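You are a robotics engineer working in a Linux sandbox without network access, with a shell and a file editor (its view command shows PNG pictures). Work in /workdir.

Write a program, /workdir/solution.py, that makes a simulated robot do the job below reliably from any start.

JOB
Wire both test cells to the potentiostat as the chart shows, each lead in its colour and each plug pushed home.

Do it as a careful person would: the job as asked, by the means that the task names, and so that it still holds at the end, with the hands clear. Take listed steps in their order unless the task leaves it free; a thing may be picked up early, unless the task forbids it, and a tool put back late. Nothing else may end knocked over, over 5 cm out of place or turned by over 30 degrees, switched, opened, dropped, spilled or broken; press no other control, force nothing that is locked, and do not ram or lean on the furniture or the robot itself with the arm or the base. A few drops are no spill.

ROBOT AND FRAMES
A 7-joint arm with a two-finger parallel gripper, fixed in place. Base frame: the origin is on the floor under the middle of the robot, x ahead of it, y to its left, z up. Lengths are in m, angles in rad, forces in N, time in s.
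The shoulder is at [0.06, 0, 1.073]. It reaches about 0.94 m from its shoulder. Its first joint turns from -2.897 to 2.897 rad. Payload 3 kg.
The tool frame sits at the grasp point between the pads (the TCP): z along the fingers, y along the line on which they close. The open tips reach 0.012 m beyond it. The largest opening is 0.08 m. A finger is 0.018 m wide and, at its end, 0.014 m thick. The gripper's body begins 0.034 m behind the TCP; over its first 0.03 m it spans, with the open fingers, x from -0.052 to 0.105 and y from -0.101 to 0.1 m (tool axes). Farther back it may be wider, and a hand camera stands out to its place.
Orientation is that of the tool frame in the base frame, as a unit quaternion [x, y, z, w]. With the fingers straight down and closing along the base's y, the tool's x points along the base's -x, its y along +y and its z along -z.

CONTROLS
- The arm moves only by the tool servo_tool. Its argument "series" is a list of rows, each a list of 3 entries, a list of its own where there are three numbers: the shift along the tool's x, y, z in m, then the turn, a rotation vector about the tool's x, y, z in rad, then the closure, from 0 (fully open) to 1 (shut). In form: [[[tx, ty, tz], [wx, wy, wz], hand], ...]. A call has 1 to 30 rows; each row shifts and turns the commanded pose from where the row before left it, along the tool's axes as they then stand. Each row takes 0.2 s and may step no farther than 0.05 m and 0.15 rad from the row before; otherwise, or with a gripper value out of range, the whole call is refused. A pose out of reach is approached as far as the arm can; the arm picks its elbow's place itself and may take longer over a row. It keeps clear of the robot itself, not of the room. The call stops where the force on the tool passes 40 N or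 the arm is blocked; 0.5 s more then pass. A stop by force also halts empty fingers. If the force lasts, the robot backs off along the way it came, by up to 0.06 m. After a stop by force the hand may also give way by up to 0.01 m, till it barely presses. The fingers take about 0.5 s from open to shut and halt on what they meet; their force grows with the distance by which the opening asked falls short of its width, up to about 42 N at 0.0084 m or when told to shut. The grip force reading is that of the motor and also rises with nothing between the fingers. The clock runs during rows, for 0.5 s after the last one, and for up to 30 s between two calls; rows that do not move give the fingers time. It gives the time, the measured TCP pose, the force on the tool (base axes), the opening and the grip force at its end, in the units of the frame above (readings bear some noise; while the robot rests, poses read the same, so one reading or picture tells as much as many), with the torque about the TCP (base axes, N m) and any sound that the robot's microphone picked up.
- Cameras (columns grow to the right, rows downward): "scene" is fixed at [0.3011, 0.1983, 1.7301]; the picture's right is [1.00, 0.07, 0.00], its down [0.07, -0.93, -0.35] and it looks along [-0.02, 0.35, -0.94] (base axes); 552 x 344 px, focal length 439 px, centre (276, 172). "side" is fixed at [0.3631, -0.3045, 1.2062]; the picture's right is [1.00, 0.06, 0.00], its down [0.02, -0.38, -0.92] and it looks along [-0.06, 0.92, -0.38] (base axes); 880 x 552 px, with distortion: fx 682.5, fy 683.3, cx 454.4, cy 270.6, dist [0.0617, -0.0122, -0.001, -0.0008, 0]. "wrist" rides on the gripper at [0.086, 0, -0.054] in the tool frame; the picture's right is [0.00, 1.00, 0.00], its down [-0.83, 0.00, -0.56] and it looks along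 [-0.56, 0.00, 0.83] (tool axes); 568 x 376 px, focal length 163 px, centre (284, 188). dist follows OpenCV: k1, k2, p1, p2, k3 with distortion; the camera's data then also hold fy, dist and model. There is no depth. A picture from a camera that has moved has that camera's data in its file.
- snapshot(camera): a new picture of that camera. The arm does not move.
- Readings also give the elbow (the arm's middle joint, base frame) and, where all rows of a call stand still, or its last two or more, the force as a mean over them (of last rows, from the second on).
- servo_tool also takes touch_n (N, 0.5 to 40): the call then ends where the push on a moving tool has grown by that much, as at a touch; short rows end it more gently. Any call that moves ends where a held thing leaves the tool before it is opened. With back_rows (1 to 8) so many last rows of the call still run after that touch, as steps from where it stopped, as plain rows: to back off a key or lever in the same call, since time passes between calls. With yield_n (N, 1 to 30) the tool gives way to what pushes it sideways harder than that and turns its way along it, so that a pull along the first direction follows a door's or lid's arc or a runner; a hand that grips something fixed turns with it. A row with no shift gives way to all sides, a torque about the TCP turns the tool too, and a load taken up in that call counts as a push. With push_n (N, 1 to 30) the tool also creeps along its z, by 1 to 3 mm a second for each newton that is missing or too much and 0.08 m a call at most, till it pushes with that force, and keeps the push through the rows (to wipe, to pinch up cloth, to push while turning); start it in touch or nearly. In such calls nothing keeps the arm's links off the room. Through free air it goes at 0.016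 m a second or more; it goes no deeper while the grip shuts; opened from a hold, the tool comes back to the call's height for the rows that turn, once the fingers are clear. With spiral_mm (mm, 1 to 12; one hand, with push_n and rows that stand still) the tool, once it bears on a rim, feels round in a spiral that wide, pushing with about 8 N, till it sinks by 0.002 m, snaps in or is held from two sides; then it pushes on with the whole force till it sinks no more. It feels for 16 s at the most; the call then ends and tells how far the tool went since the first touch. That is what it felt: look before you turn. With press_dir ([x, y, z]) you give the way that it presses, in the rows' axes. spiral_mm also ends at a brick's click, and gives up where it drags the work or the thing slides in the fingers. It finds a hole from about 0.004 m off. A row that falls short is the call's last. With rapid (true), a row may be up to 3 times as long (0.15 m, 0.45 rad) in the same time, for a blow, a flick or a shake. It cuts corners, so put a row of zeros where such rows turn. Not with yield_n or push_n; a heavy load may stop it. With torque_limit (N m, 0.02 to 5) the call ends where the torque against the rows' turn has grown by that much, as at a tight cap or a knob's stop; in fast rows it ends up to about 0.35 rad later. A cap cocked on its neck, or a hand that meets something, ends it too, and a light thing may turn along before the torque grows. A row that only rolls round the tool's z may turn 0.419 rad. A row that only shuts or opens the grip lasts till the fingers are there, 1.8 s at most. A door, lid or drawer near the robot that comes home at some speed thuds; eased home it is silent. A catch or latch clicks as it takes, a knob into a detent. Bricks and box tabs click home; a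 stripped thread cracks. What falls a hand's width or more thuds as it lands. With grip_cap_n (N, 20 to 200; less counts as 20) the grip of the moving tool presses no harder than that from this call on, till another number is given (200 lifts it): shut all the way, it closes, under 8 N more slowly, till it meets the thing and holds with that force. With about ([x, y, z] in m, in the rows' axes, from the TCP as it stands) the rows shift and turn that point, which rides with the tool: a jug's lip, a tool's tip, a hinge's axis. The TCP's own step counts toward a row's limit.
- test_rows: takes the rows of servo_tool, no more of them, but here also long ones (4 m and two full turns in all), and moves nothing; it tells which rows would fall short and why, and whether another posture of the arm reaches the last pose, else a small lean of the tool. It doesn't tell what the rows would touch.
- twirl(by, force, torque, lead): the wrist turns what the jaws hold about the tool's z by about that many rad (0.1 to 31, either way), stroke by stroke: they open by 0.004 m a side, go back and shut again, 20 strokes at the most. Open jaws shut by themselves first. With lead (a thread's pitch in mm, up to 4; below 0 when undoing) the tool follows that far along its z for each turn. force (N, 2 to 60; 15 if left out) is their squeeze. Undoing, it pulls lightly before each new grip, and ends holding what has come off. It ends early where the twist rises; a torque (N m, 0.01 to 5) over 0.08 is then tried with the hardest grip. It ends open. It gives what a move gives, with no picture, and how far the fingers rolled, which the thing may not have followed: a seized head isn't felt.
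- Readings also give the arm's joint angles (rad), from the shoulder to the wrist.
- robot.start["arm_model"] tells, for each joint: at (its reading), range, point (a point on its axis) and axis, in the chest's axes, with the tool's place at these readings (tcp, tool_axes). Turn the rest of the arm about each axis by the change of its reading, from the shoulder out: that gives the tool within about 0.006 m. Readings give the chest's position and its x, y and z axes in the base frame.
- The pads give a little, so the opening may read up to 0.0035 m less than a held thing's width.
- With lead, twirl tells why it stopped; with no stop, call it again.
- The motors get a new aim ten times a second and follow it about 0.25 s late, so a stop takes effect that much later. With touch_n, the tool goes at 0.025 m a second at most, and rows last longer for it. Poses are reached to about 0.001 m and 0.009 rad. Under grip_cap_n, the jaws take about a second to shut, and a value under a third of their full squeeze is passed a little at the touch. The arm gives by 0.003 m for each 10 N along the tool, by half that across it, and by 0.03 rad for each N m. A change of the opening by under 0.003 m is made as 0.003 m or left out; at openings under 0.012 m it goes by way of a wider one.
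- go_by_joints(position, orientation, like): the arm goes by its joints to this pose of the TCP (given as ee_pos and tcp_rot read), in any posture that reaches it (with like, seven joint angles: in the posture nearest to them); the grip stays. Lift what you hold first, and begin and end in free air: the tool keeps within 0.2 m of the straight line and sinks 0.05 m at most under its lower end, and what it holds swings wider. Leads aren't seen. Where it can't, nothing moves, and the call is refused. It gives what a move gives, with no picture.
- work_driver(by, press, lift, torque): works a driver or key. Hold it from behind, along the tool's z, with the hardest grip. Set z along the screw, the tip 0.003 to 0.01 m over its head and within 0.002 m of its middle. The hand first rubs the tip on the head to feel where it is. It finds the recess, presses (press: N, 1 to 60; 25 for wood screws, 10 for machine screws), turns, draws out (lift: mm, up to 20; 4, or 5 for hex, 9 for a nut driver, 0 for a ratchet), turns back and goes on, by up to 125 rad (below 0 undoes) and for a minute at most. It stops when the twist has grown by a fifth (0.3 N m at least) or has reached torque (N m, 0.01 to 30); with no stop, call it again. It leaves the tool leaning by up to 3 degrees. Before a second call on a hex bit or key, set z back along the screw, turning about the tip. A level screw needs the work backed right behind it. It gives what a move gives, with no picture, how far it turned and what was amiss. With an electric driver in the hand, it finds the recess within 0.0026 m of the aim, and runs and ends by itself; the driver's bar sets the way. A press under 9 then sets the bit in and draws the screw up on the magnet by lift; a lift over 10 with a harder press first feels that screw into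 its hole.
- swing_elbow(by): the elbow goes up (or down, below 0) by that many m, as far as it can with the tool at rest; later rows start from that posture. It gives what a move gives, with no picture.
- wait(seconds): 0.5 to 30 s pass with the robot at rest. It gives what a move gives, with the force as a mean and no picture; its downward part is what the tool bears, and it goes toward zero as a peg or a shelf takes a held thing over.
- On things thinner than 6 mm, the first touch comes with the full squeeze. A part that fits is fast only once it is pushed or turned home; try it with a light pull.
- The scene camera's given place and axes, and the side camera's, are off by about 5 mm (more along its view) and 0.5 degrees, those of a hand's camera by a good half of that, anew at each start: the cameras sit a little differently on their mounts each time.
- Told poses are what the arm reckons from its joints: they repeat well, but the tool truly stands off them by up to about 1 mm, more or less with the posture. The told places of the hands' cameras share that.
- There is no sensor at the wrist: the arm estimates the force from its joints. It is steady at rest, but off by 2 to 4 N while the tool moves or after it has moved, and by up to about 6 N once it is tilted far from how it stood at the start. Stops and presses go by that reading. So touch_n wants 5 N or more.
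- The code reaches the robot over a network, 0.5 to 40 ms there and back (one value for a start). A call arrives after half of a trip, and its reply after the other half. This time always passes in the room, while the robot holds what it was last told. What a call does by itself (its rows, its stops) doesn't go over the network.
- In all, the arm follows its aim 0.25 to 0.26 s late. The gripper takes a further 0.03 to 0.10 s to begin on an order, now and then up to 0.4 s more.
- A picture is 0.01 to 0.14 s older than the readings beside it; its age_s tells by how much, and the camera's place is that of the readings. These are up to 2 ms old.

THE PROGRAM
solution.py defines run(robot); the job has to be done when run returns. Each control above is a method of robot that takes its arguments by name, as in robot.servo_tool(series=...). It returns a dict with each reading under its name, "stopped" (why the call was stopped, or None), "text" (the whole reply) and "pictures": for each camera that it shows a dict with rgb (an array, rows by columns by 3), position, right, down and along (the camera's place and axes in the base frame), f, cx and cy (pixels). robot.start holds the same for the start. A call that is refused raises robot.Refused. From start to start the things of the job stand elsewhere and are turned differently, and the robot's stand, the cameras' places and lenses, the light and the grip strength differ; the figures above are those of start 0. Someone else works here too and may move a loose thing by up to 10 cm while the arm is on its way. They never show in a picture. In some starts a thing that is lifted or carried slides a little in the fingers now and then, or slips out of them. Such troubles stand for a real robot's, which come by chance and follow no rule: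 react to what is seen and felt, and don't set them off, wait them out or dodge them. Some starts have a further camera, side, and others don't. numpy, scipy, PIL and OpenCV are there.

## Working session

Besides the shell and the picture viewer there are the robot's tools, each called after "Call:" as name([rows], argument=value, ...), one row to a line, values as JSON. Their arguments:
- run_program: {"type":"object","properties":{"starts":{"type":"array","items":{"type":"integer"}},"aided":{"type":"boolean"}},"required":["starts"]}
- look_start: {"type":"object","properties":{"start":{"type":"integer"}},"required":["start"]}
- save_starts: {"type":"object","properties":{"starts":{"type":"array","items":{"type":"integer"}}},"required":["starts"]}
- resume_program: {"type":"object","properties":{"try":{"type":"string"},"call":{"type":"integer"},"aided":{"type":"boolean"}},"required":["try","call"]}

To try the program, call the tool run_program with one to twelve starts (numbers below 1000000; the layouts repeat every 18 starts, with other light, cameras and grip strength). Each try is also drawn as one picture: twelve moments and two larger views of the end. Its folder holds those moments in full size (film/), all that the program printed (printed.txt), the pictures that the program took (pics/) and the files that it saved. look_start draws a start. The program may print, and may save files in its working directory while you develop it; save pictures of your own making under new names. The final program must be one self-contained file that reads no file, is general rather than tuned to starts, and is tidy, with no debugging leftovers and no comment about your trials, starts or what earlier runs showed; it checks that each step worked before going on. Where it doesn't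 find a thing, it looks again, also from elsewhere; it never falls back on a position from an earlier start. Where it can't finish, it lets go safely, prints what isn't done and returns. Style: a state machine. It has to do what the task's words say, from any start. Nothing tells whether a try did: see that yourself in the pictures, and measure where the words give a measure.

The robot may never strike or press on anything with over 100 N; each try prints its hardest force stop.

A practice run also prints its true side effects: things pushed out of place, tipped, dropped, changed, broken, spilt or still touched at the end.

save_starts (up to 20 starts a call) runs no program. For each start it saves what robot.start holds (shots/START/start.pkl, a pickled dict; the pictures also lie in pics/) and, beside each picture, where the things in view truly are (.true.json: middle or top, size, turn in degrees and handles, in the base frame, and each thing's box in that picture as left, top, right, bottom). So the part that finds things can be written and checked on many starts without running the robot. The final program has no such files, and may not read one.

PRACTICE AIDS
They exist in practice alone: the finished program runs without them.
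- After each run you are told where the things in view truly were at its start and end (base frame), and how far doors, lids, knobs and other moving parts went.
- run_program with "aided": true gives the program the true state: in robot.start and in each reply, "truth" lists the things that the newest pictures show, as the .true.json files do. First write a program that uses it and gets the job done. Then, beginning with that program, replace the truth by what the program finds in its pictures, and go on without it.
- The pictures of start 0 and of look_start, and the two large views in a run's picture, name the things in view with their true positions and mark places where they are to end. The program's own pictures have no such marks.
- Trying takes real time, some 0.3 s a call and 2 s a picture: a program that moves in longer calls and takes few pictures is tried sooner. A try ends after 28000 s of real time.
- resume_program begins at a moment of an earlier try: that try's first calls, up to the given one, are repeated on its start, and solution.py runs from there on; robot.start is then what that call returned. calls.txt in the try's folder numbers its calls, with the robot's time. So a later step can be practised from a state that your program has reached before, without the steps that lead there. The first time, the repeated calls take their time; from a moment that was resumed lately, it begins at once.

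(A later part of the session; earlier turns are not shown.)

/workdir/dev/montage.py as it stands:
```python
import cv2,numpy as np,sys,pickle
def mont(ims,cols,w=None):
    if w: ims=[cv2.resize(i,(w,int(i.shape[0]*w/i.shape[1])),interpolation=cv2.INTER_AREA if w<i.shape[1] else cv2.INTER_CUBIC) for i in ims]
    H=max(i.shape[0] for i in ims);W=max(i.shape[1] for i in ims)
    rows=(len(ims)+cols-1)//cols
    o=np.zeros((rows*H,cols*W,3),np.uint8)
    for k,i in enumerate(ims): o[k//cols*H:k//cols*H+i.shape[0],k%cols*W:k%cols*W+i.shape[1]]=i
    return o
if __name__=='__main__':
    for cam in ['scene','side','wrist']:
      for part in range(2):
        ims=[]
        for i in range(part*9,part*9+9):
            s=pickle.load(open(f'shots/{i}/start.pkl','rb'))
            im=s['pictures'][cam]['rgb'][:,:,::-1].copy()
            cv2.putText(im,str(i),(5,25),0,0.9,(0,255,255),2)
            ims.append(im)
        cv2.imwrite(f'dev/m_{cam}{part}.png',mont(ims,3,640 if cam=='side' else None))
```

```bash
cd /workdir; grep -v "^\[{" runs/003_start0/printed.txt | tail -n +11| cut -c1-400; grep "^\[{" runs/003_start0/printed.txt | python3 -c "
import sys
for l in sys.stdin:
    t=eval(l);print([(x['centre'],x.get('yaw'),x.get('tilt')) for x in t[1:3]])"; python3 - <<'E'
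import sys;sys.path.insert(0,'dev')
from montage import *
L=pickle.load(open('runs/003_start0/log.pkl','rb'))
ims=[r['pictures'][c]['rgb'][::-1,::-1,::-1] for t,c,r in L if c=='wrist' and t=='fp']
cv2.imwrite('dev/a.png',mont(ims,2,900))
ims=[r['pictures'][c]['rgb'][130:330,184:384,::-1] for t,c,r in L if c=='wrist' and t!='fp']
cv2.imwrite('dev/b.png',mont(ims[1:9],4,480))
ims=[r['pictures'][c]['rgb'][130:390,200:560,::-1] for t,c,r in L if c=='side' and t!='fp']
cv2.imwrite('dev/c.png',mont(ims[:3]+ims[4:],3,640))
E
```

```text
servo 0.9s t 22.0 p [0.3655, 0.5214, 0.9356] q [-0.387, 0.922, 0.002, -0.001] F [0.7, -0.9, -0.2] T [0.08, 0.1, -0.06] gap 0.0357 0.0 stop None []
servo 2.1s t 24.8 p [0.2181, 0.6859, 0.7994] q [-0.383, 0.915, 0.047, 0.115] F [-0.6, 0.2, 0.9] T [0.01, -0.14, -0.09] gap 0.0357 0.0 stop None []
servo 0.7s t 25.6 p [0.2183, 0.6857, 0.7717] q [-0.391, 0.912, 0.05, 0.114] F [1.1, 0.5, 1.2] T [-0.1, 0.07, -0.11] gap 0.0357 0.0 stop None []
servo 1.1s t 27.0 p [0.2184, 0.6849, 0.7497] q [-0.386, 0.914, 0.05, 0.114] F [1.3, 0.1, 2.4] T [0.02, 0.0, 0.03] gap 0.0357 0.1 stop None []
servo 1.5s t 28.1 p [0.2183, 0.6854, 0.7497] q [-0.386, 0.914, 0.05, 0.114] F [0.8, -0.1, 2.3] T [0.04, 0.05, 0.04] gap 0.0148 42.0 stop None []
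time_s: 28.1
ee_pos: [0.2183, 0.6854, 0.7497]
tcp_rot: [-0.386, 0.914, 0.05, 0.114]
ft_force: [0.8, -0.1, 2.3]
mean force: [0.94, -0.07, 2.39]
wrist_torque: [0.04, 0.05, 0.04]
finger_gap: 0.0148
grasp_force: 42.0
joint angles: [2.152, 1.253, -0.929, 1.593, 1.204, 0.709, -0.023]
elbow: [-0.0582, 0.3, 1.1249]
joints allow a turn about the tool's z of: [2.094, -4.887]
chest position: [-0.0, 0.0001, 1.073]
chest axes: [[1.0, 0.0, 0.0], [0.0, 1.0, 0.0], [0.0, 0.0, 1.0]]
servo 2.2s t 29.2 p [0.217, 0.6854, 0.8111] q [-0.39, 0.912, 0.046, 0.117] F [0.4, -1.1, -0.4] T [0.17, 0.13, -0.18] gap 0.0148 42.0 stop None []
servo 2.0s t 30.2 p [0.2116, 0.7438, 0.7842] q [-0.383, 0.915, 0.05, 0.115] F [0.5, 0.0, 0.7] T [0.13, -0.13, -0.08] gap 0.0148 42.0 stop None []
servo 2.6s t 31.9 p [0.2226, 0.7545, 0.7842] q [-0.382, 0.916, 0.05, 0.115] F [-2.2, -2.3, -0.3] T [-0.13, -0.04, -0.06] gap 0.0148 42.0 stop stopped in row 1: the force on the tool changed by as much as was asked; the commanded pose now lies on the row's line, as far along as the tool got []
time_s: 31.9
ee_pos: [0.2226, 0.7545, 0.7842]
tcp_rot: [-0.382, 0.916, 0.05, 0.115]
ft_force: [-2.2, -2.3, -0.3]
wrist_torque: [-0.13, -0.04, -0.06]
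finger_gap: 0.0148
grasp_force: 42.0
joint angles: [2.032, 1.342, -0.997, 1.274, 1.105, 0.867, 0.154]
elbow: [-0.019, 0.3162, 1.1012]
joints allow a turn about the tool's z of: [1.92, -4.538]
chest position: [-0.0, 0.0, 1.073]
chest axes: [[1.0, 0.0, 0.0], [0.0, 1.0, 0.0001], [0.0, -0.0001, 1.0]]
stopped in row 1: the force on the tool changed by as much as was asked; the commanded pose now lies on the row's line, as far along as the tool got
servo 13.2s t 37.8 p [0.2315, 0.7685, 0.7872] q [-0.382, 0.917, 0.046, 0.11] F [-0.1, -2.2, -0.4] T [0.15, 0.15, -0.04] gap 0.0148 42.1 stop stopped in row 5: it sank and bears again, or is held from two sides; the commanded pose is now the measured one []
time_s: 37.8
ee_pos: [0.2315, 0.7685, 0.7872]
tcp_rot: [-0.382, 0.917, 0.046, 0.11]
ft_force: [-0.1, -2.2, -0.4]
mean force: [-5.88, -7.75, 0.37]
wrist_torque: [0.15, 0.15, -0.04]
finger_gap: 0.0148
grasp_force: 42.1
joint angles: [1.962, 1.363, -0.986, 1.166, 1.061, 0.908, 0.199]
elbow: [0.0019, 0.3209, 1.0938]
joints allow a turn about the tool's z of: [1.92, -4.538]
the tool went since the first touch: [0.0084, 0.0141, 0.0032]
chest position: [-0.0, 0.0001, 1.073]
chest axes: [[1.0, -0.0001, 0.0001], [0.0001, 1.0, 0.0], [-0.0001, 0.0, 1.0]]
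heard: snap
stopped in row 5: it sank and bears again, or is held from two sides; the commanded pose is now the measured one
servo 1.3s t 38.9 p [0.2315, 0.7689, 0.7864] q [-0.382, 0.917, 0.046, 0.11] F [1.3, -0.1, 0.5] T [0.12, 0.23, 0.0] gap 0.0277 0.1 stop None []
servo 0.8s t 39.8 p [0.2179, 0.7542, 0.8468] q [-0.382, 0.916, 0.047, 0.111] F [3.1, -0.2, 0.5] T [-0.02, 0.36, -0.06] gap 0.0277 0.0 stop None []
servo 1.2s t 41.2 p [0.1873, 0.6272, 0.935] q [-0.388, 0.922, -0.001, 0.0] F [-0.7, 0.1, -0.2] T [0.07, -0.09, -0.11] gap 0.0277 0.1 stop None []
[([0.221, 0.69, 0.804], -44.0, 90), ([0.268, 0.646, 0.743], -44.0, 90)]
[([0.216, 0.748, 0.777], -45.0, 90), ([0.268, 0.649, 0.743], -62.0, 90)]
[([0.227, 0.759, 0.777], -45.0, 90), ([0.269, 0.649, 0.743], -68.0, 90)]
[([0.236, 0.773, 0.78], -45.0, 89), ([0.27, 0.649, 0.743], -72.0, 90)]
[([0.236, 0.773, 0.78], -45.0, 90), ([0.27, 0.649, 0.743], -72.0, 90)]
[([0.236, 0.773, 0.78], -45.0, 90), ([0.27, 0.649, 0.743], -72.0, 90)]
```

View /workdir/dev/a.png

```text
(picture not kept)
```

View /workdir/dev/b.png

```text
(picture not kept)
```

View /workdir/dev/c.png

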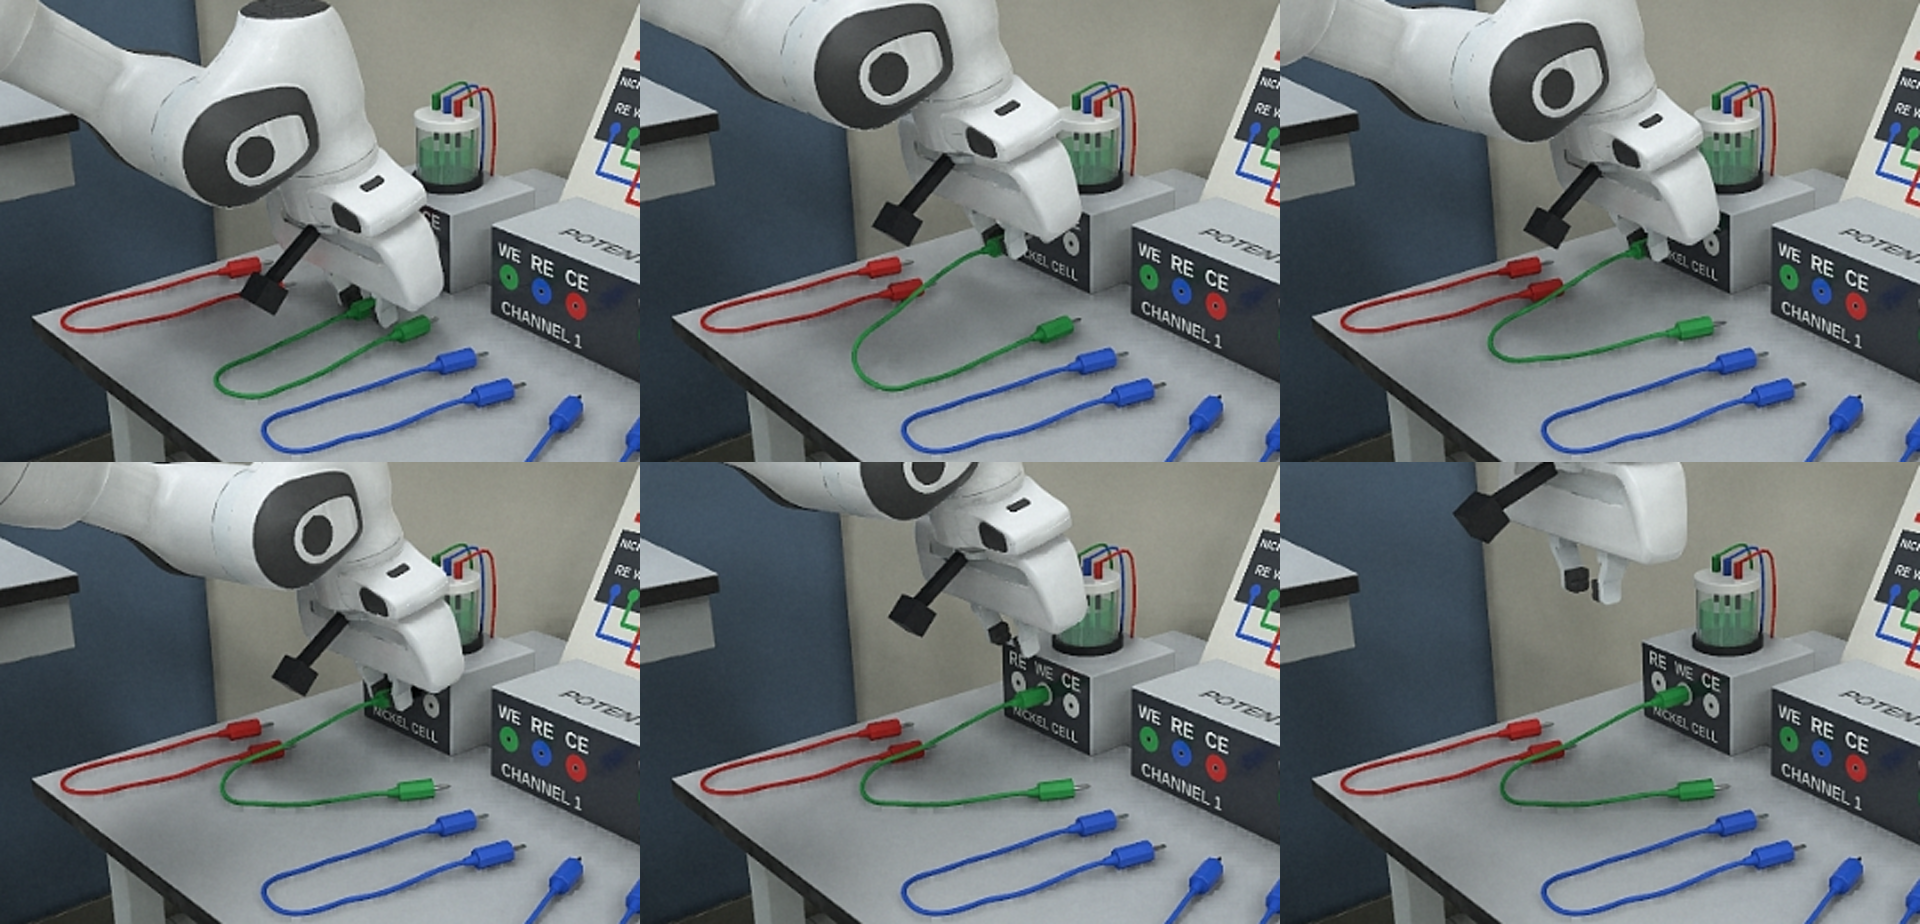

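```bash
cd /workdir; ls dev runs; head -12 runs/003_start0/printed.txt | cut -c1-330; python3 - <<'E'
import pickle
L=pickle.load(open('runs/003_start0/log.pkl','rb'))
print([(t,c) for t,c,r in L])
E
```

```text
dev:
a.png
b.png
base.py
c.png
e1.py
e2.py
geo.py
m_scene0.png
m_scene1.png
m_side0.png
m_side1.png
m_wrist0.png
m_wrist1.png
montage.py

runs:
002_start0
003_start0
servo 1.8s t 2.4 p [0.3663, 0.5204, 0.9853] q [-0.387, 0.922, 0.0, -0.001] F [-0.9, -2.4, 0.7] T [0.2, -0.24, -0.11] gap 0.0802 0.0 stop None []
servo 2.2s t 5.5 p [0.3996, 0.5568, 0.9848] q [0.382, 0.924, 0.0, 0.001] F [0.3, 1.8, 0.8] T [-0.14, 0.0, -0.03] gap 0.0802 0.1 stop None []
servo 2.0s t 7.2 p [0.4756, 0.57, 0.9404] q [0.37, 0.903, -0.202, -0.081] F [0.5, 0.6, -0.2] T [0.06, 0.16, 0.13] gap 0.0802 0.1 stop None []
servo 1.3s t 8.9 p [0.4006, 0.557, 0.9853] q [0.38, 0.925, -0.001, 0.0] F [0.2, -0.9, 1.0] T [0.17, 0.07, -0.03] gap 0.0802 0.0 stop None []
servo 2.7s t 12.1 p [0.4011, 0.5562, 0.9682] q [0.757, 0.653, -0.001, -0.003] F [0.5, 0.3, 1.3] T [-0.01, 0.34, -0.02] gap 0.0802 0.0 stop None []
servo 1.8s t 13.6 p [0.4008, 0.5571, 0.9672] q [0.76, 0.65, 0.002, 0.0] F [0.9, 0.2, 0.5] T [0.02, 0.18, -0.17] gap 0.0802 0.1 stop None []
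servo 0.7s t 14.4 p [0.4009, 0.557, 0.9672] q [0.76, 0.65, 0.002, -0.001] F [1.0, 0.1, 0.5] T [0.04, 0.19, -0.16] gap 0.0802 0.0 stop None []
servo 0.6s t 15.2 p [0.4009, 0.557, 0.9672] q [0.76, 0.65, 0.002, -0.001] F [0.9, 0.1, 0.5] T [0.04, 0.18, -0.18] gap 0.0802 0.1 stop None []
servo 1.5s t 17.4 p [0.3997, 0.5568, 0.9848] q [0.377, 0.926, 0.0, 0.0] F [0.1, 0.4, 0.4] T [0.09, 0.09, -0.02] gap 0.0802 0.1 stop None []
servo 3.0s t 20.6 p [0.3657, 0.5213, 0.9354] q [-0.387, 0.922, 0.002, -0.001] F [1.1, -0.9, 0.0] T [0.17, 0.15, -0.02] gap 0.0802 0.0 stop None []
servo 0.9s t 22.0 p [0.3655, 0.5214, 0.9356] q [-0.387, 0.922, 0.002, -0.001] F [0.7, -0.9, -0.2] T [0.08, 0.1, -0.06] gap 0.0357 0.0 stop None []
servo 2.1s t 24.8 p [0.2181, 0.6859, 0.7994] q [-0.383, 0.915, 0.047, 0.115] F [-0.6, 0.2, 0.9] T [0.01, -0.14, -0.09] gap 0.0357 0.0 stop None []
[('fp', 'wrist'), ('fp', 'side'), ('fp', 'wrist'), ('fp', 'side'), ('fp', 'wrist'), ('fp', 'side'), ('pre', 'wrist'), ('pre', 'wrist'), ('pre', 'wrist'), ('pre', 'side'), ('held', 'wrist'), ('held', 'wrist'), ('held', 'side'), ('front', 'wrist'), ('front', 'side'), ('touch', 'wrist'), ('touch', 'side'), ('in', 'wrist'), ('in', 'side'), ('out', 'wrist'), ('out', 'side'), ('out', 'wrist'), ('out', 'side')]
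```

```bash
cd /workdir; mkdir -p src; cat > src/p0_head.py <<'E'
"""Wire both test cells to the potentiostat as the chart shows.

The program is a state machine (see Job). It works in the bench frame: the origin is on
the bench under the middle of the potentiostat's front, x runs along the fronts to the
right, y into them and z up.
"""
import itertools
from dataclasses import dataclass, field

import cv2
import numpy as np
from scipy import ndimage
from scipy.optimize import least_squares
from scipy.spatial import cKDTree
from scipy.spatial.transform import Rotation

UP = np.array([0.0, 0.0, 1.0])
RED, GREEN, BLUE, WHITE = range(4)
COLOUR_NAMES = ("red", "green", "blue")

# The instruments (m).
SOCKET_PITCH = 0.04
SOCKET_RADIUS = 0.011
SOCKET_HEIGHT = 0.045
CHANNEL_X = SOCKET_PITCH * np.array([-3, -2, -1, 1, 2, 3])
CELL_X = SOCKET_PITCH * np.array([-1, 0, 1])

# The hand's camera as designed, in the tool frame.
CAMERA_AT = np.array([0.086, 0.0, -0.054])


def unit(v):
    return v / np.linalg.norm(v)


def turn(rotvec):
    return Rotation.from_rotvec(rotvec).as_matrix()


def heading(yaw, pitch=0.0):
    """The direction that is turned by yaw from +y to the left and raised by pitch."""
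    return np.array([-np.sin(yaw) * np.cos(pitch), np.cos(yaw) * np.cos(pitch), np.sin(pitch)])


def yaw_of(v):
    return float(np.arctan2(-v[0], v[1]))


def wrap(angle):
    return (angle + np.pi) % (2 * np.pi) - np.pi


def tool_axes(yaw, tilt, roll=0.0):
    """Fingers down and tilted towards the heading, the camera behind them."""
    ahead = heading(yaw)
    z = ahead * np.sin(tilt) - UP * np.cos(tilt)
    x = -ahead * np.cos(tilt) - UP * np.sin(tilt)
    return turn(roll * ahead) @ np.array([x, np.cross(z, x), z]).T


@dataclass
class Pose:
    """A place and three axes (the columns of a matrix)."""
    at: np.ndarray
    axes: np.ndarray

    def __matmul__(self, other):
        return Pose(self.out(other.at), self.axes @ other.axes)

    def inverse(self):
        return Pose(-self.at @ self.axes, self.axes.T)

    def out(self, points):
        return points @ self.axes.T + self.at

    def into(self, points):
        return (points - self.at) @ self.axes


NO_SHIFT = Pose(np.zeros(3), np.eye(3))


# ------------------------------------------------------------------------------ pictures

class View:
    """A picture, free of lens distortion and colour cast, and its camera's pose."""

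    def __init__(self, picture):
        self.focal = np.array([picture["f"], picture.get("fy", picture["f"])], float)
        self.centre = np.array([picture["cx"], picture["cy"]], float) - 0.5
        rgb = np.ascontiguousarray(picture["rgb"])
        if picture.get("dist") is not None:
            lens = np.array([[self.focal[0], 0, self.centre[0]], [0, self.focal[1], self.centre[1]], [0, 0, 1]])
            rgb = cv2.undistort(rgb, lens, np.asarray(picture["dist"], float))
        rgb = rgb.astype(np.float32)
        top = rgb.max(2)
        grey = (rgb.min(2) > 0.7 * top) & (top > 50) & (top < 245)
        white = np.median(rgb[grey], axis=0) if grey.any() else np.ones(3)
        self.rgb = rgb * (white.mean() / white).astype(np.float32)
        axes = np.array([picture["right"], picture["down"], picture["along"]], float).T
        self.told = Pose(np.array(picture["position"], float), Rotation.from_matrix(axes).as_matrix())
        self.pose = self.told
        others = np.maximum(np.roll(self.rgb, 1, 2), np.roll(self.rgb, 2, 2))
        self.chroma = self.rgb - others
        self.tint = self.chroma / (self.rgb + 20)

    def project(self, points):
        local = self.pose.into(points)
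        return local[..., :2] / np.maximum(local[..., 2:], 1e-4) * self.focal + self.centre

    def rays(self, pixels):
        flat = (np.asarray(pixels, float) - self.centre) / self.focal
        return np.concatenate([flat, np.ones_like(flat[..., :1])], -1) @ self.pose.axes.T

    def on_level(self, pixels, z):
        rays = self.rays(pixels)
        return self.pose.at + rays * (z - self.pose.at[2]) / rays[..., 2:]

    def sample(self, image, points, border=0.0):
        """The image's values where a two-dimensional array of points appears."""
        return sample(image, self.project(points), border)


def sample(image, pixels, border=0.0):
    return cv2.remap(image, pixels.astype(np.float32), None, cv2.INTER_LINEAR,
                     borderMode=cv2.BORDER_CONSTANT, borderValue=(border,) * 4)


def plane_grid(origin, across, down, xs, ys):
    return origin + xs[None, :, None] * across + ys[:, None, None] * down

E
cat > src/p1_instruments.py <<'E'

# --------------------------------------------------------------------------- instruments

def round_blobs(view, colour):
    """Middles and areas of the filled ellipses of a colour."""
    count, labels, stats, middles = cv2.connectedComponentsWithStats(
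        (view.tint[..., colour] > 0.25).astype(np.uint8))
    blobs = []
    for k in range(1, count):
        left, top, width, height, area = stats[k]
        if 6 <= area <= 2500:
            rows, cols = np.nonzero(labels[top:top + height, left:left + width] == k)
            spread = np.linalg.eigvalsh(np.cov(cols, rows, bias=True) + np.eye(2) / 12)
            if area > 0.75 * 4 * np.pi * np.sqrt(spread.prod()) and spread[1] < 12 * spread[0]:
                blobs.append((middles[k], area, colour))
    return blobs


def front_pose(params):
    """The frame of a row of sockets from its middle (x, y, z) and its yaw."""
    return Pose(np.array(params[:3], float), turn(params[3] * UP))


def along_x(xs):
    return np.outer(xs, [1.0, 0.0, 0.0])


def find_potentiostat(view):
    """The frame and the colours of the potentiostat's six sockets, or None."""
    blobs = [blob for colour in range(3) for blob in round_blobs(view, colour)]
    triples = []
    for a, c in itertools.permutations(blobs, 2):
        span = np.linalg.norm(c[0] - a[0])
        if a[2] != c[2] and span < 9 * np.sqrt(a[1]):
            triples += [(a, b, c) for b in blobs if b[2] not in (a[2], c[2])
                        and np.linalg.norm(b[0] - (a[0] + c[0]) / 2) < 0.12 * span]
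    best, least = None, 0.04
    for first, second in itertools.permutations(triples, 2):
        pixels = np.array([blob[0] for blob in first + second])
        steps = np.diff(pixels, axis=0) / np.diff(CHANNEL_X)[:, None]
        if np.linalg.norm(np.diff(steps, axis=0), axis=1).max() > 0.3 * np.linalg.norm(steps[2]):
            continue
        rays = view.rays(pixels[[0, -1]])
        if rays[:, 2].max() > -0.1:
            continue
        ends = rays / -rays[:, 2:]
        ends = view.pose.at + ends * np.ptp(CHANNEL_X) / np.linalg.norm(ends[1] - ends[0])
        guess = [*ends.mean(0), yaw_of(np.cross(UP, ends[1] - ends[0]))]
        fit = least_squares(lambda p: (view.project(front_pose(p).out(along_x(CHANNEL_X))) - pixels).ravel(), guess)
        front = front_pose(fit.x)
        if front.into(view.pose.at)[1] > 0:
            continue
        corners = view.project(front.out(SOCKET_RADIUS * np.array([[0, 0, 0], [1, 0, 0], [0, 0, 1.0]])))
        size = np.median([blob[1] for blob in first + second]) / (np.pi * abs(np.linalg.det(corners[1:] - corners[0])))
        error = np.abs(fit.fun).max() / np.linalg.norm(pixels[1] - pixels[0])
        if 0.5 < size < 1.8 and error < least * 2:
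            best, least = (front, [blob[2] for blob in first + second]), error / 2
    return best

E
cat > dev/lib.py <<'E'
import glob,pickle,sys,os
import numpy as np
np.set_printoptions(precision=4,suppress=True,linewidth=170)
sys.path.insert(0,'/workdir/dev')
from montage import mont
_src=''.join(open(f).read() for f in sorted(glob.glob('/workdir/src/p*.py')))
exec(compile(_src,'/workdir/dev/all.py','exec'),globals())
open('/workdir/dev/all.py','w').write(_src)
def start(i): return pickle.load(open(f'/workdir/shots/{i}/start.pkl','rb'))
E
cat > dev/t1.py <<'E'
from lib import *
ims=[]
for i in range(18):
    s=start(i);o=[]
    for c in ['side','scene','wrist']:
        v=View(s['pictures'][c]);r=find_potentiostat(v)
        o.append(f"{c} {r[0].at} {np.degrees(yaw_of(r[0].axes[:,1])):.1f} {r[1]}" if r else f'{c} -')
        if r and c=='side':
            g=plane_grid(r[0].at,r[0].axes[:,0],-UP,np.arange(-.4,.4,.0005),np.arange(-.045,.05,.0005))
            ims.append(np.clip(v.sample(v.rgb,g),0,255).astype(np.uint8)[...,::-1][40:140])
    print(i,' | '.join(o))
cv2.imwrite('/workdir/dev/a.png',mont(ims,1,1200))
E
cd dev; python3 t1.py
```

```text
0 side [0.4349 0.5838 0.7816] -44.9 [1, 2, 0, 1, 2, 0] | scene - | wrist -
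1 side - | scene [0.5701 0.4375 0.7701] -45.1 [1, 2, 0, 1, 2, 0] | wrist [0.5713 0.449  0.7823] -45.4 [1, 2, 0, 1, 2, 0]
2 side [0.4253 0.5946 0.784 ] -44.4 [1, 2, 0, 1, 2, 0] | scene [0.4358 0.5996 0.7862] -44.5 [1, 2, 0, 1, 2, 0] | wrist -
3 side - | scene - | wrist -
4 side [0.3591 0.5966 0.7765] -44.9 [1, 2, 0, 1, 2, 0] | scene [0.3618 0.584  0.7929] -44.6 [1, 2, 0, 1, 2, 0] | wrist [0.3595 0.5943 0.7789] -45.0 [1, 2, 0, 1, 2, 0]
5 side - | scene [0.3966 0.5528 0.7919] -45.2 [1, 2, 0, 1, 2, 0] | wrist [0.3918 0.5551 0.7816] -44.5 [1, 2, 0, 1, 2, 0]
6 side [0.6257 0.3116 0.7806] -90.1 [1, 2, 0, 1, 2, 0] | scene [0.6176 0.3143 0.7859] -90.2 [1, 2, 0, 1, 2, 0] | wrist [0.6309 0.3208 0.7759] -90.3 [1, 2, 0, 1, 2, 0]
7 side [0.6753 0.3207 0.7773] -89.8 [1, 2, 0, 1, 2, 0] | scene - | wrist [0.6783 0.3155 0.7799] -89.9 [1, 2, 0, 1, 2, 0]
8 side [0.6203 0.3181 0.786 ] -89.8 [1, 2, 0, 1, 2, 0] | scene [0.6294 0.3105 0.7803] -90.2 [1, 2, 0, 1, 2, 0] | wrist [0.619  0.3155 0.7819] -89.9 [1, 2, 0, 1, 2, 0]
9 side [ 0.6377 -0.2575  0.7725] -134.9 [1, 2, 0, 1, 2, 0] | scene [ 0.6382 -0.271   0.7805] -134.7 [1, 2, 0, 1, 2, 0] | wrist -
10 side - | scene - | wrist -
11 side [0.3184 0.5562 0.7828] -44.7 [1, 2, 0, 1, 2, 0] | scene [0.3347 0.563  0.7747] -45.2 [1, 2, 0, 1, 2, 0] | wrist -
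12 side - | scene - | wrist -
13 side [0.293 0.6   0.773] -45.2 [1, 2, 0, 1, 2, 0] | scene - | wrist [0.2871 0.5941 0.7856] -44.5 [1, 2, 0, 1, 2, 0]
14 side - | scene [0.6198 0.2749 0.7948] -88.8 [1, 2, 0, 1, 2, 0] | wrist [0.6277 0.2624 0.7818] -90.3 [1, 2, 0, 1, 2, 0]
15 side [0.3645 0.5945 0.7759] -44.9 [1, 2, 0, 1, 2, 0] | scene [0.3683 0.6043 0.7798] -45.6 [1, 2, 0, 1, 2, 0] | wrist [0.3641 0.5971 0.7864] -45.4 [1, 2, 0, 1, 2, 0]
16 side [0.3248 0.5589 0.7753] -45.0 [1, 2, 0, 1, 2, 0] | scene [0.3228 0.5647 0.7755] -44.6 [1, 2, 0, 1, 2, 0] | wrist [0.3258 0.5562 0.7803] -45.1 [1, 2, 0, 1, 2, 0]
17 side [0.2936 0.5912 0.7725] -45.2 [1, 2, 0, 1, 2, 0] | scene [0.2923 0.5826 0.7851] -44.9 [1, 2, 0, 1, 2, 0] | wrist [0.2905 0.5926 0.7841] -45.3 [1, 2, 0, 1, 2, 0]
```

View /workdir/dev/a.png

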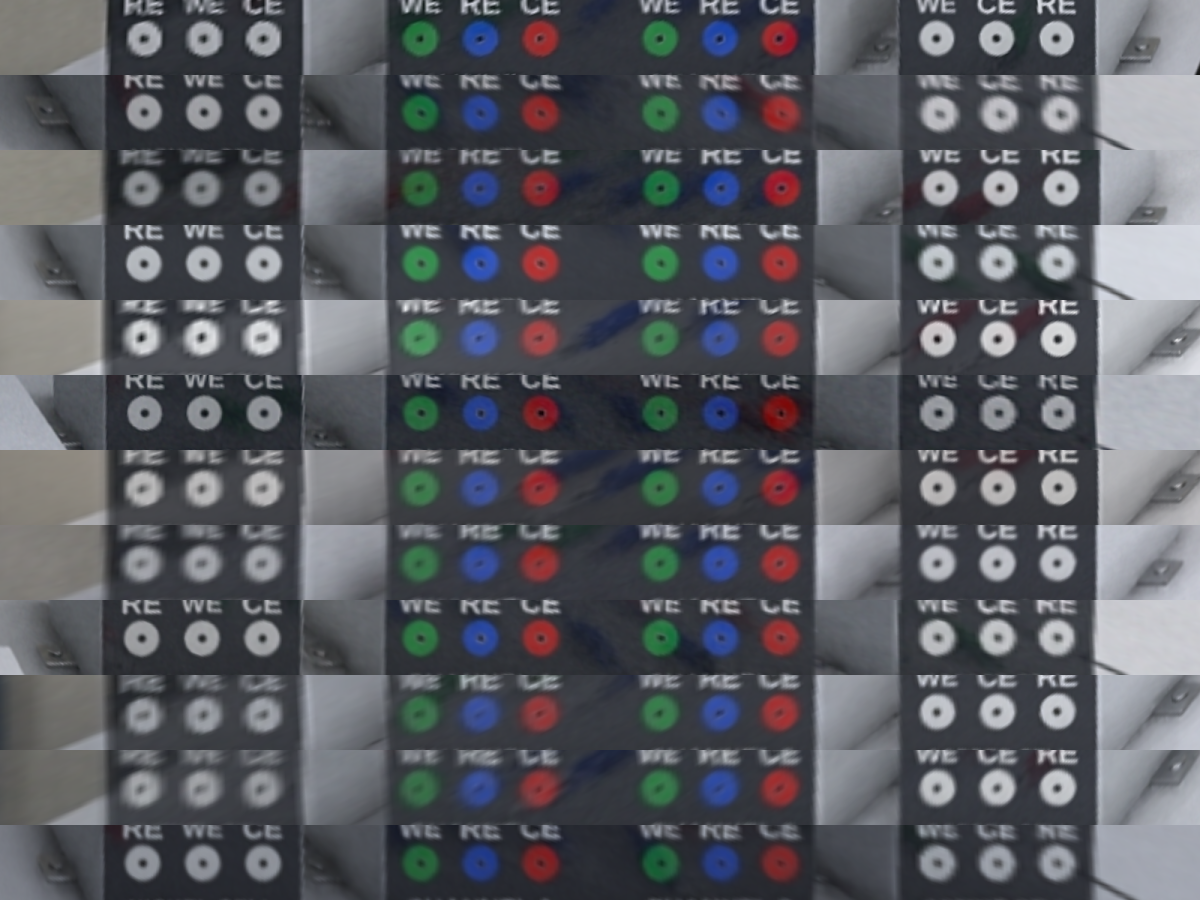

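```bash
cd /workdir/dev; cat > t2.py <<'E'
from lib import *
import json
for i in range(18):
    s=start(i);rs=[find_potentiostat(View(s['pictures'][c])) for c in ['wrist','side','scene']];rs=[r for r in rs if r]
    m=s['arm_model'];S=np.array(s['chest position'])+np.array(m['point'][0])
    if not rs: print(i,S,'-');continue
    B=Pose(np.mean([r[0].at for r in rs],0)*[1,1,0]+[0,0,.735],rs[0][0].axes)
    Sb=B.into(S)
    def dist(p,yaw,th,roll=0):
        z=tool_axes(yaw,th,roll)[:,2];D=Sb-p;al=-D@z;pe=np.linalg.norm(D+al*z)
        return np.hypot(al-.207,pe-.088)
    p=np.array([-.305,-.017,.052])
    t=json.load(open(f'../shots/{i}/pics/000_scene.true.json'))['things']+json.load(open(f'../shots/{i}/pics/000_wrist.true.json'))['things']
    pl=[(B.into(np.array(x['centre'])),np.radians(x['yaw'])-yaw_of(B.axes[:,1])) for x in t if x['name']=='red plug']
    q,y=min(pl,key=lambda a:a[0][0]);q[2]=.015
    print(i,S,Sb,'sock',np.array([dist(p,0,a,b) for a,b in [(.25,0),(.4,0),(.4,.15),(.4,.3)]]),'plug',q[:2],round(np.degrees(y)),np.array([dist(q,y,a,b) for a,b in [(.25,0),(.4,0),(.25,.2)]]))
P=np.array(m['point']);print(np.linalg.norm(P[3]-P[0]),np.linalg.norm(P[4]-P[3]),P[6]-P[5],np.array(m['tcp'])-P[6])
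E
python3 t2.py
```

```text
0 [0.06   0.0001 1.073 ] [ 0.1466 -0.6781  0.338 ] sock [0.6804 0.6629 0.651  0.6416] plug [-0.3772 -0.1089] -13 [0.6719 0.6613 0.6461]
1 [0.06   0.0001 1.073 ] [-0.0425 -0.6748  0.338 ] sock [0.5848 0.566  0.5589 0.5537] plug [-0.3936 -0.0695] 3 [0.5858 0.5692 0.5734]
2 [0.0601 0.     1.073 ] [ 0.1536 -0.6857  0.338 ] sock [0.6906 0.6731 0.6611 0.6516] plug [-0.337  -0.0785] 9 [0.6655 0.6485 0.6512]
3 [ 0.0602 -0.0001  1.073 ] -
4 [ 0.0601 -0.0001  1.0729] [ 0.2066 -0.6304  0.3379] sock [0.6812 0.6649 0.6511 0.64  ] plug [-0.2832 -0.0806] 18 [0.6204 0.6031 0.6092]
5 [0.0599 0.     1.0731] [ 0.1497 -0.6295  0.3381] sock [0.6441 0.6273 0.6147 0.6049] plug [-0.3563 -0.0528] 1 [0.6568 0.6418 0.6377]
6 [0.06   0.     1.0731] [ 0.3186 -0.563   0.3381] sock [0.7159 0.7019 0.6849 0.6711] plug [-0.3399 -0.0975] -34 [0.7288 0.7317 0.6949]
7 [0.0599 0.     1.0732] [ 0.3172 -0.6174  0.3382] sock [0.7498 0.7348 0.7186 0.7054] plug [-0.34   -0.1073] -6 [0.7309 0.7209 0.7039]
8 [0.0599 0.     1.0731] [ 0.3134 -0.5638  0.3381] sock [0.7124 0.6983 0.6814 0.6677] plug [-0.3247 -0.1822] 34 [0.6279 0.6107 0.6159]
9 [ 0.0599 -0.0002  1.0732] [ 0.2211 -0.5958  0.3382] sock [0.6661 0.6505 0.6359 0.6242] plug [-0.354  -0.1227] 9 [0.6357 0.6214 0.616 ]
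10 [0.0601 0.0001 1.0731] -
11 [0.0598 0.     1.073 ] [ 0.2038 -0.5855  0.338 ] sock [0.6468 0.6313 0.6168 0.6054] plug [-0.3135 -0.1885] -5 [0.5549 0.5459 0.5295]
12 [0.06   0.0001 1.0729] -
13 [0.06   0.     1.0728] [ 0.254  -0.5873  0.3378] sock [0.6834 0.6683 0.6528 0.6404] plug [-0.356  -0.0356] -39 [0.7429 0.7448 0.7091]
14 [ 0.06   -0.0001  1.0729] [ 0.2712 -0.5626  0.3379] sock [0.6797 0.6652 0.649  0.636 ] plug [-0.2915 -0.1891] -29 [0.5977 0.5997 0.5652]
15 [ 0.06   -0.0001  1.073 ] [ 0.2117 -0.638   0.338 ] sock [0.6901 0.6738 0.66   0.6489] plug [-0.337  -0.1489] -5 [0.6325 0.6213 0.6081]
16 [0.0601 0.0001 1.0729] [ 0.2101 -0.5824  0.3379] sock [0.6489 0.6335 0.6189 0.6073] plug [-0.3248 -0.095 ] 26 [0.6074 0.59   0.5974]
17 [ 0.0599 -0.0001  1.073 ] [ 0.2548 -0.5795  0.338 ] sock [0.6788 0.6638 0.6482 0.6357] plug [-0.3464 -0.0764] -25 [0.6957 0.6925 0.6641]
0.3265881504280276 0.39271050406119773 [ 0.0171  0.0863 -0.107 ] [-0.0003  0.0001 -0.1   ]
```

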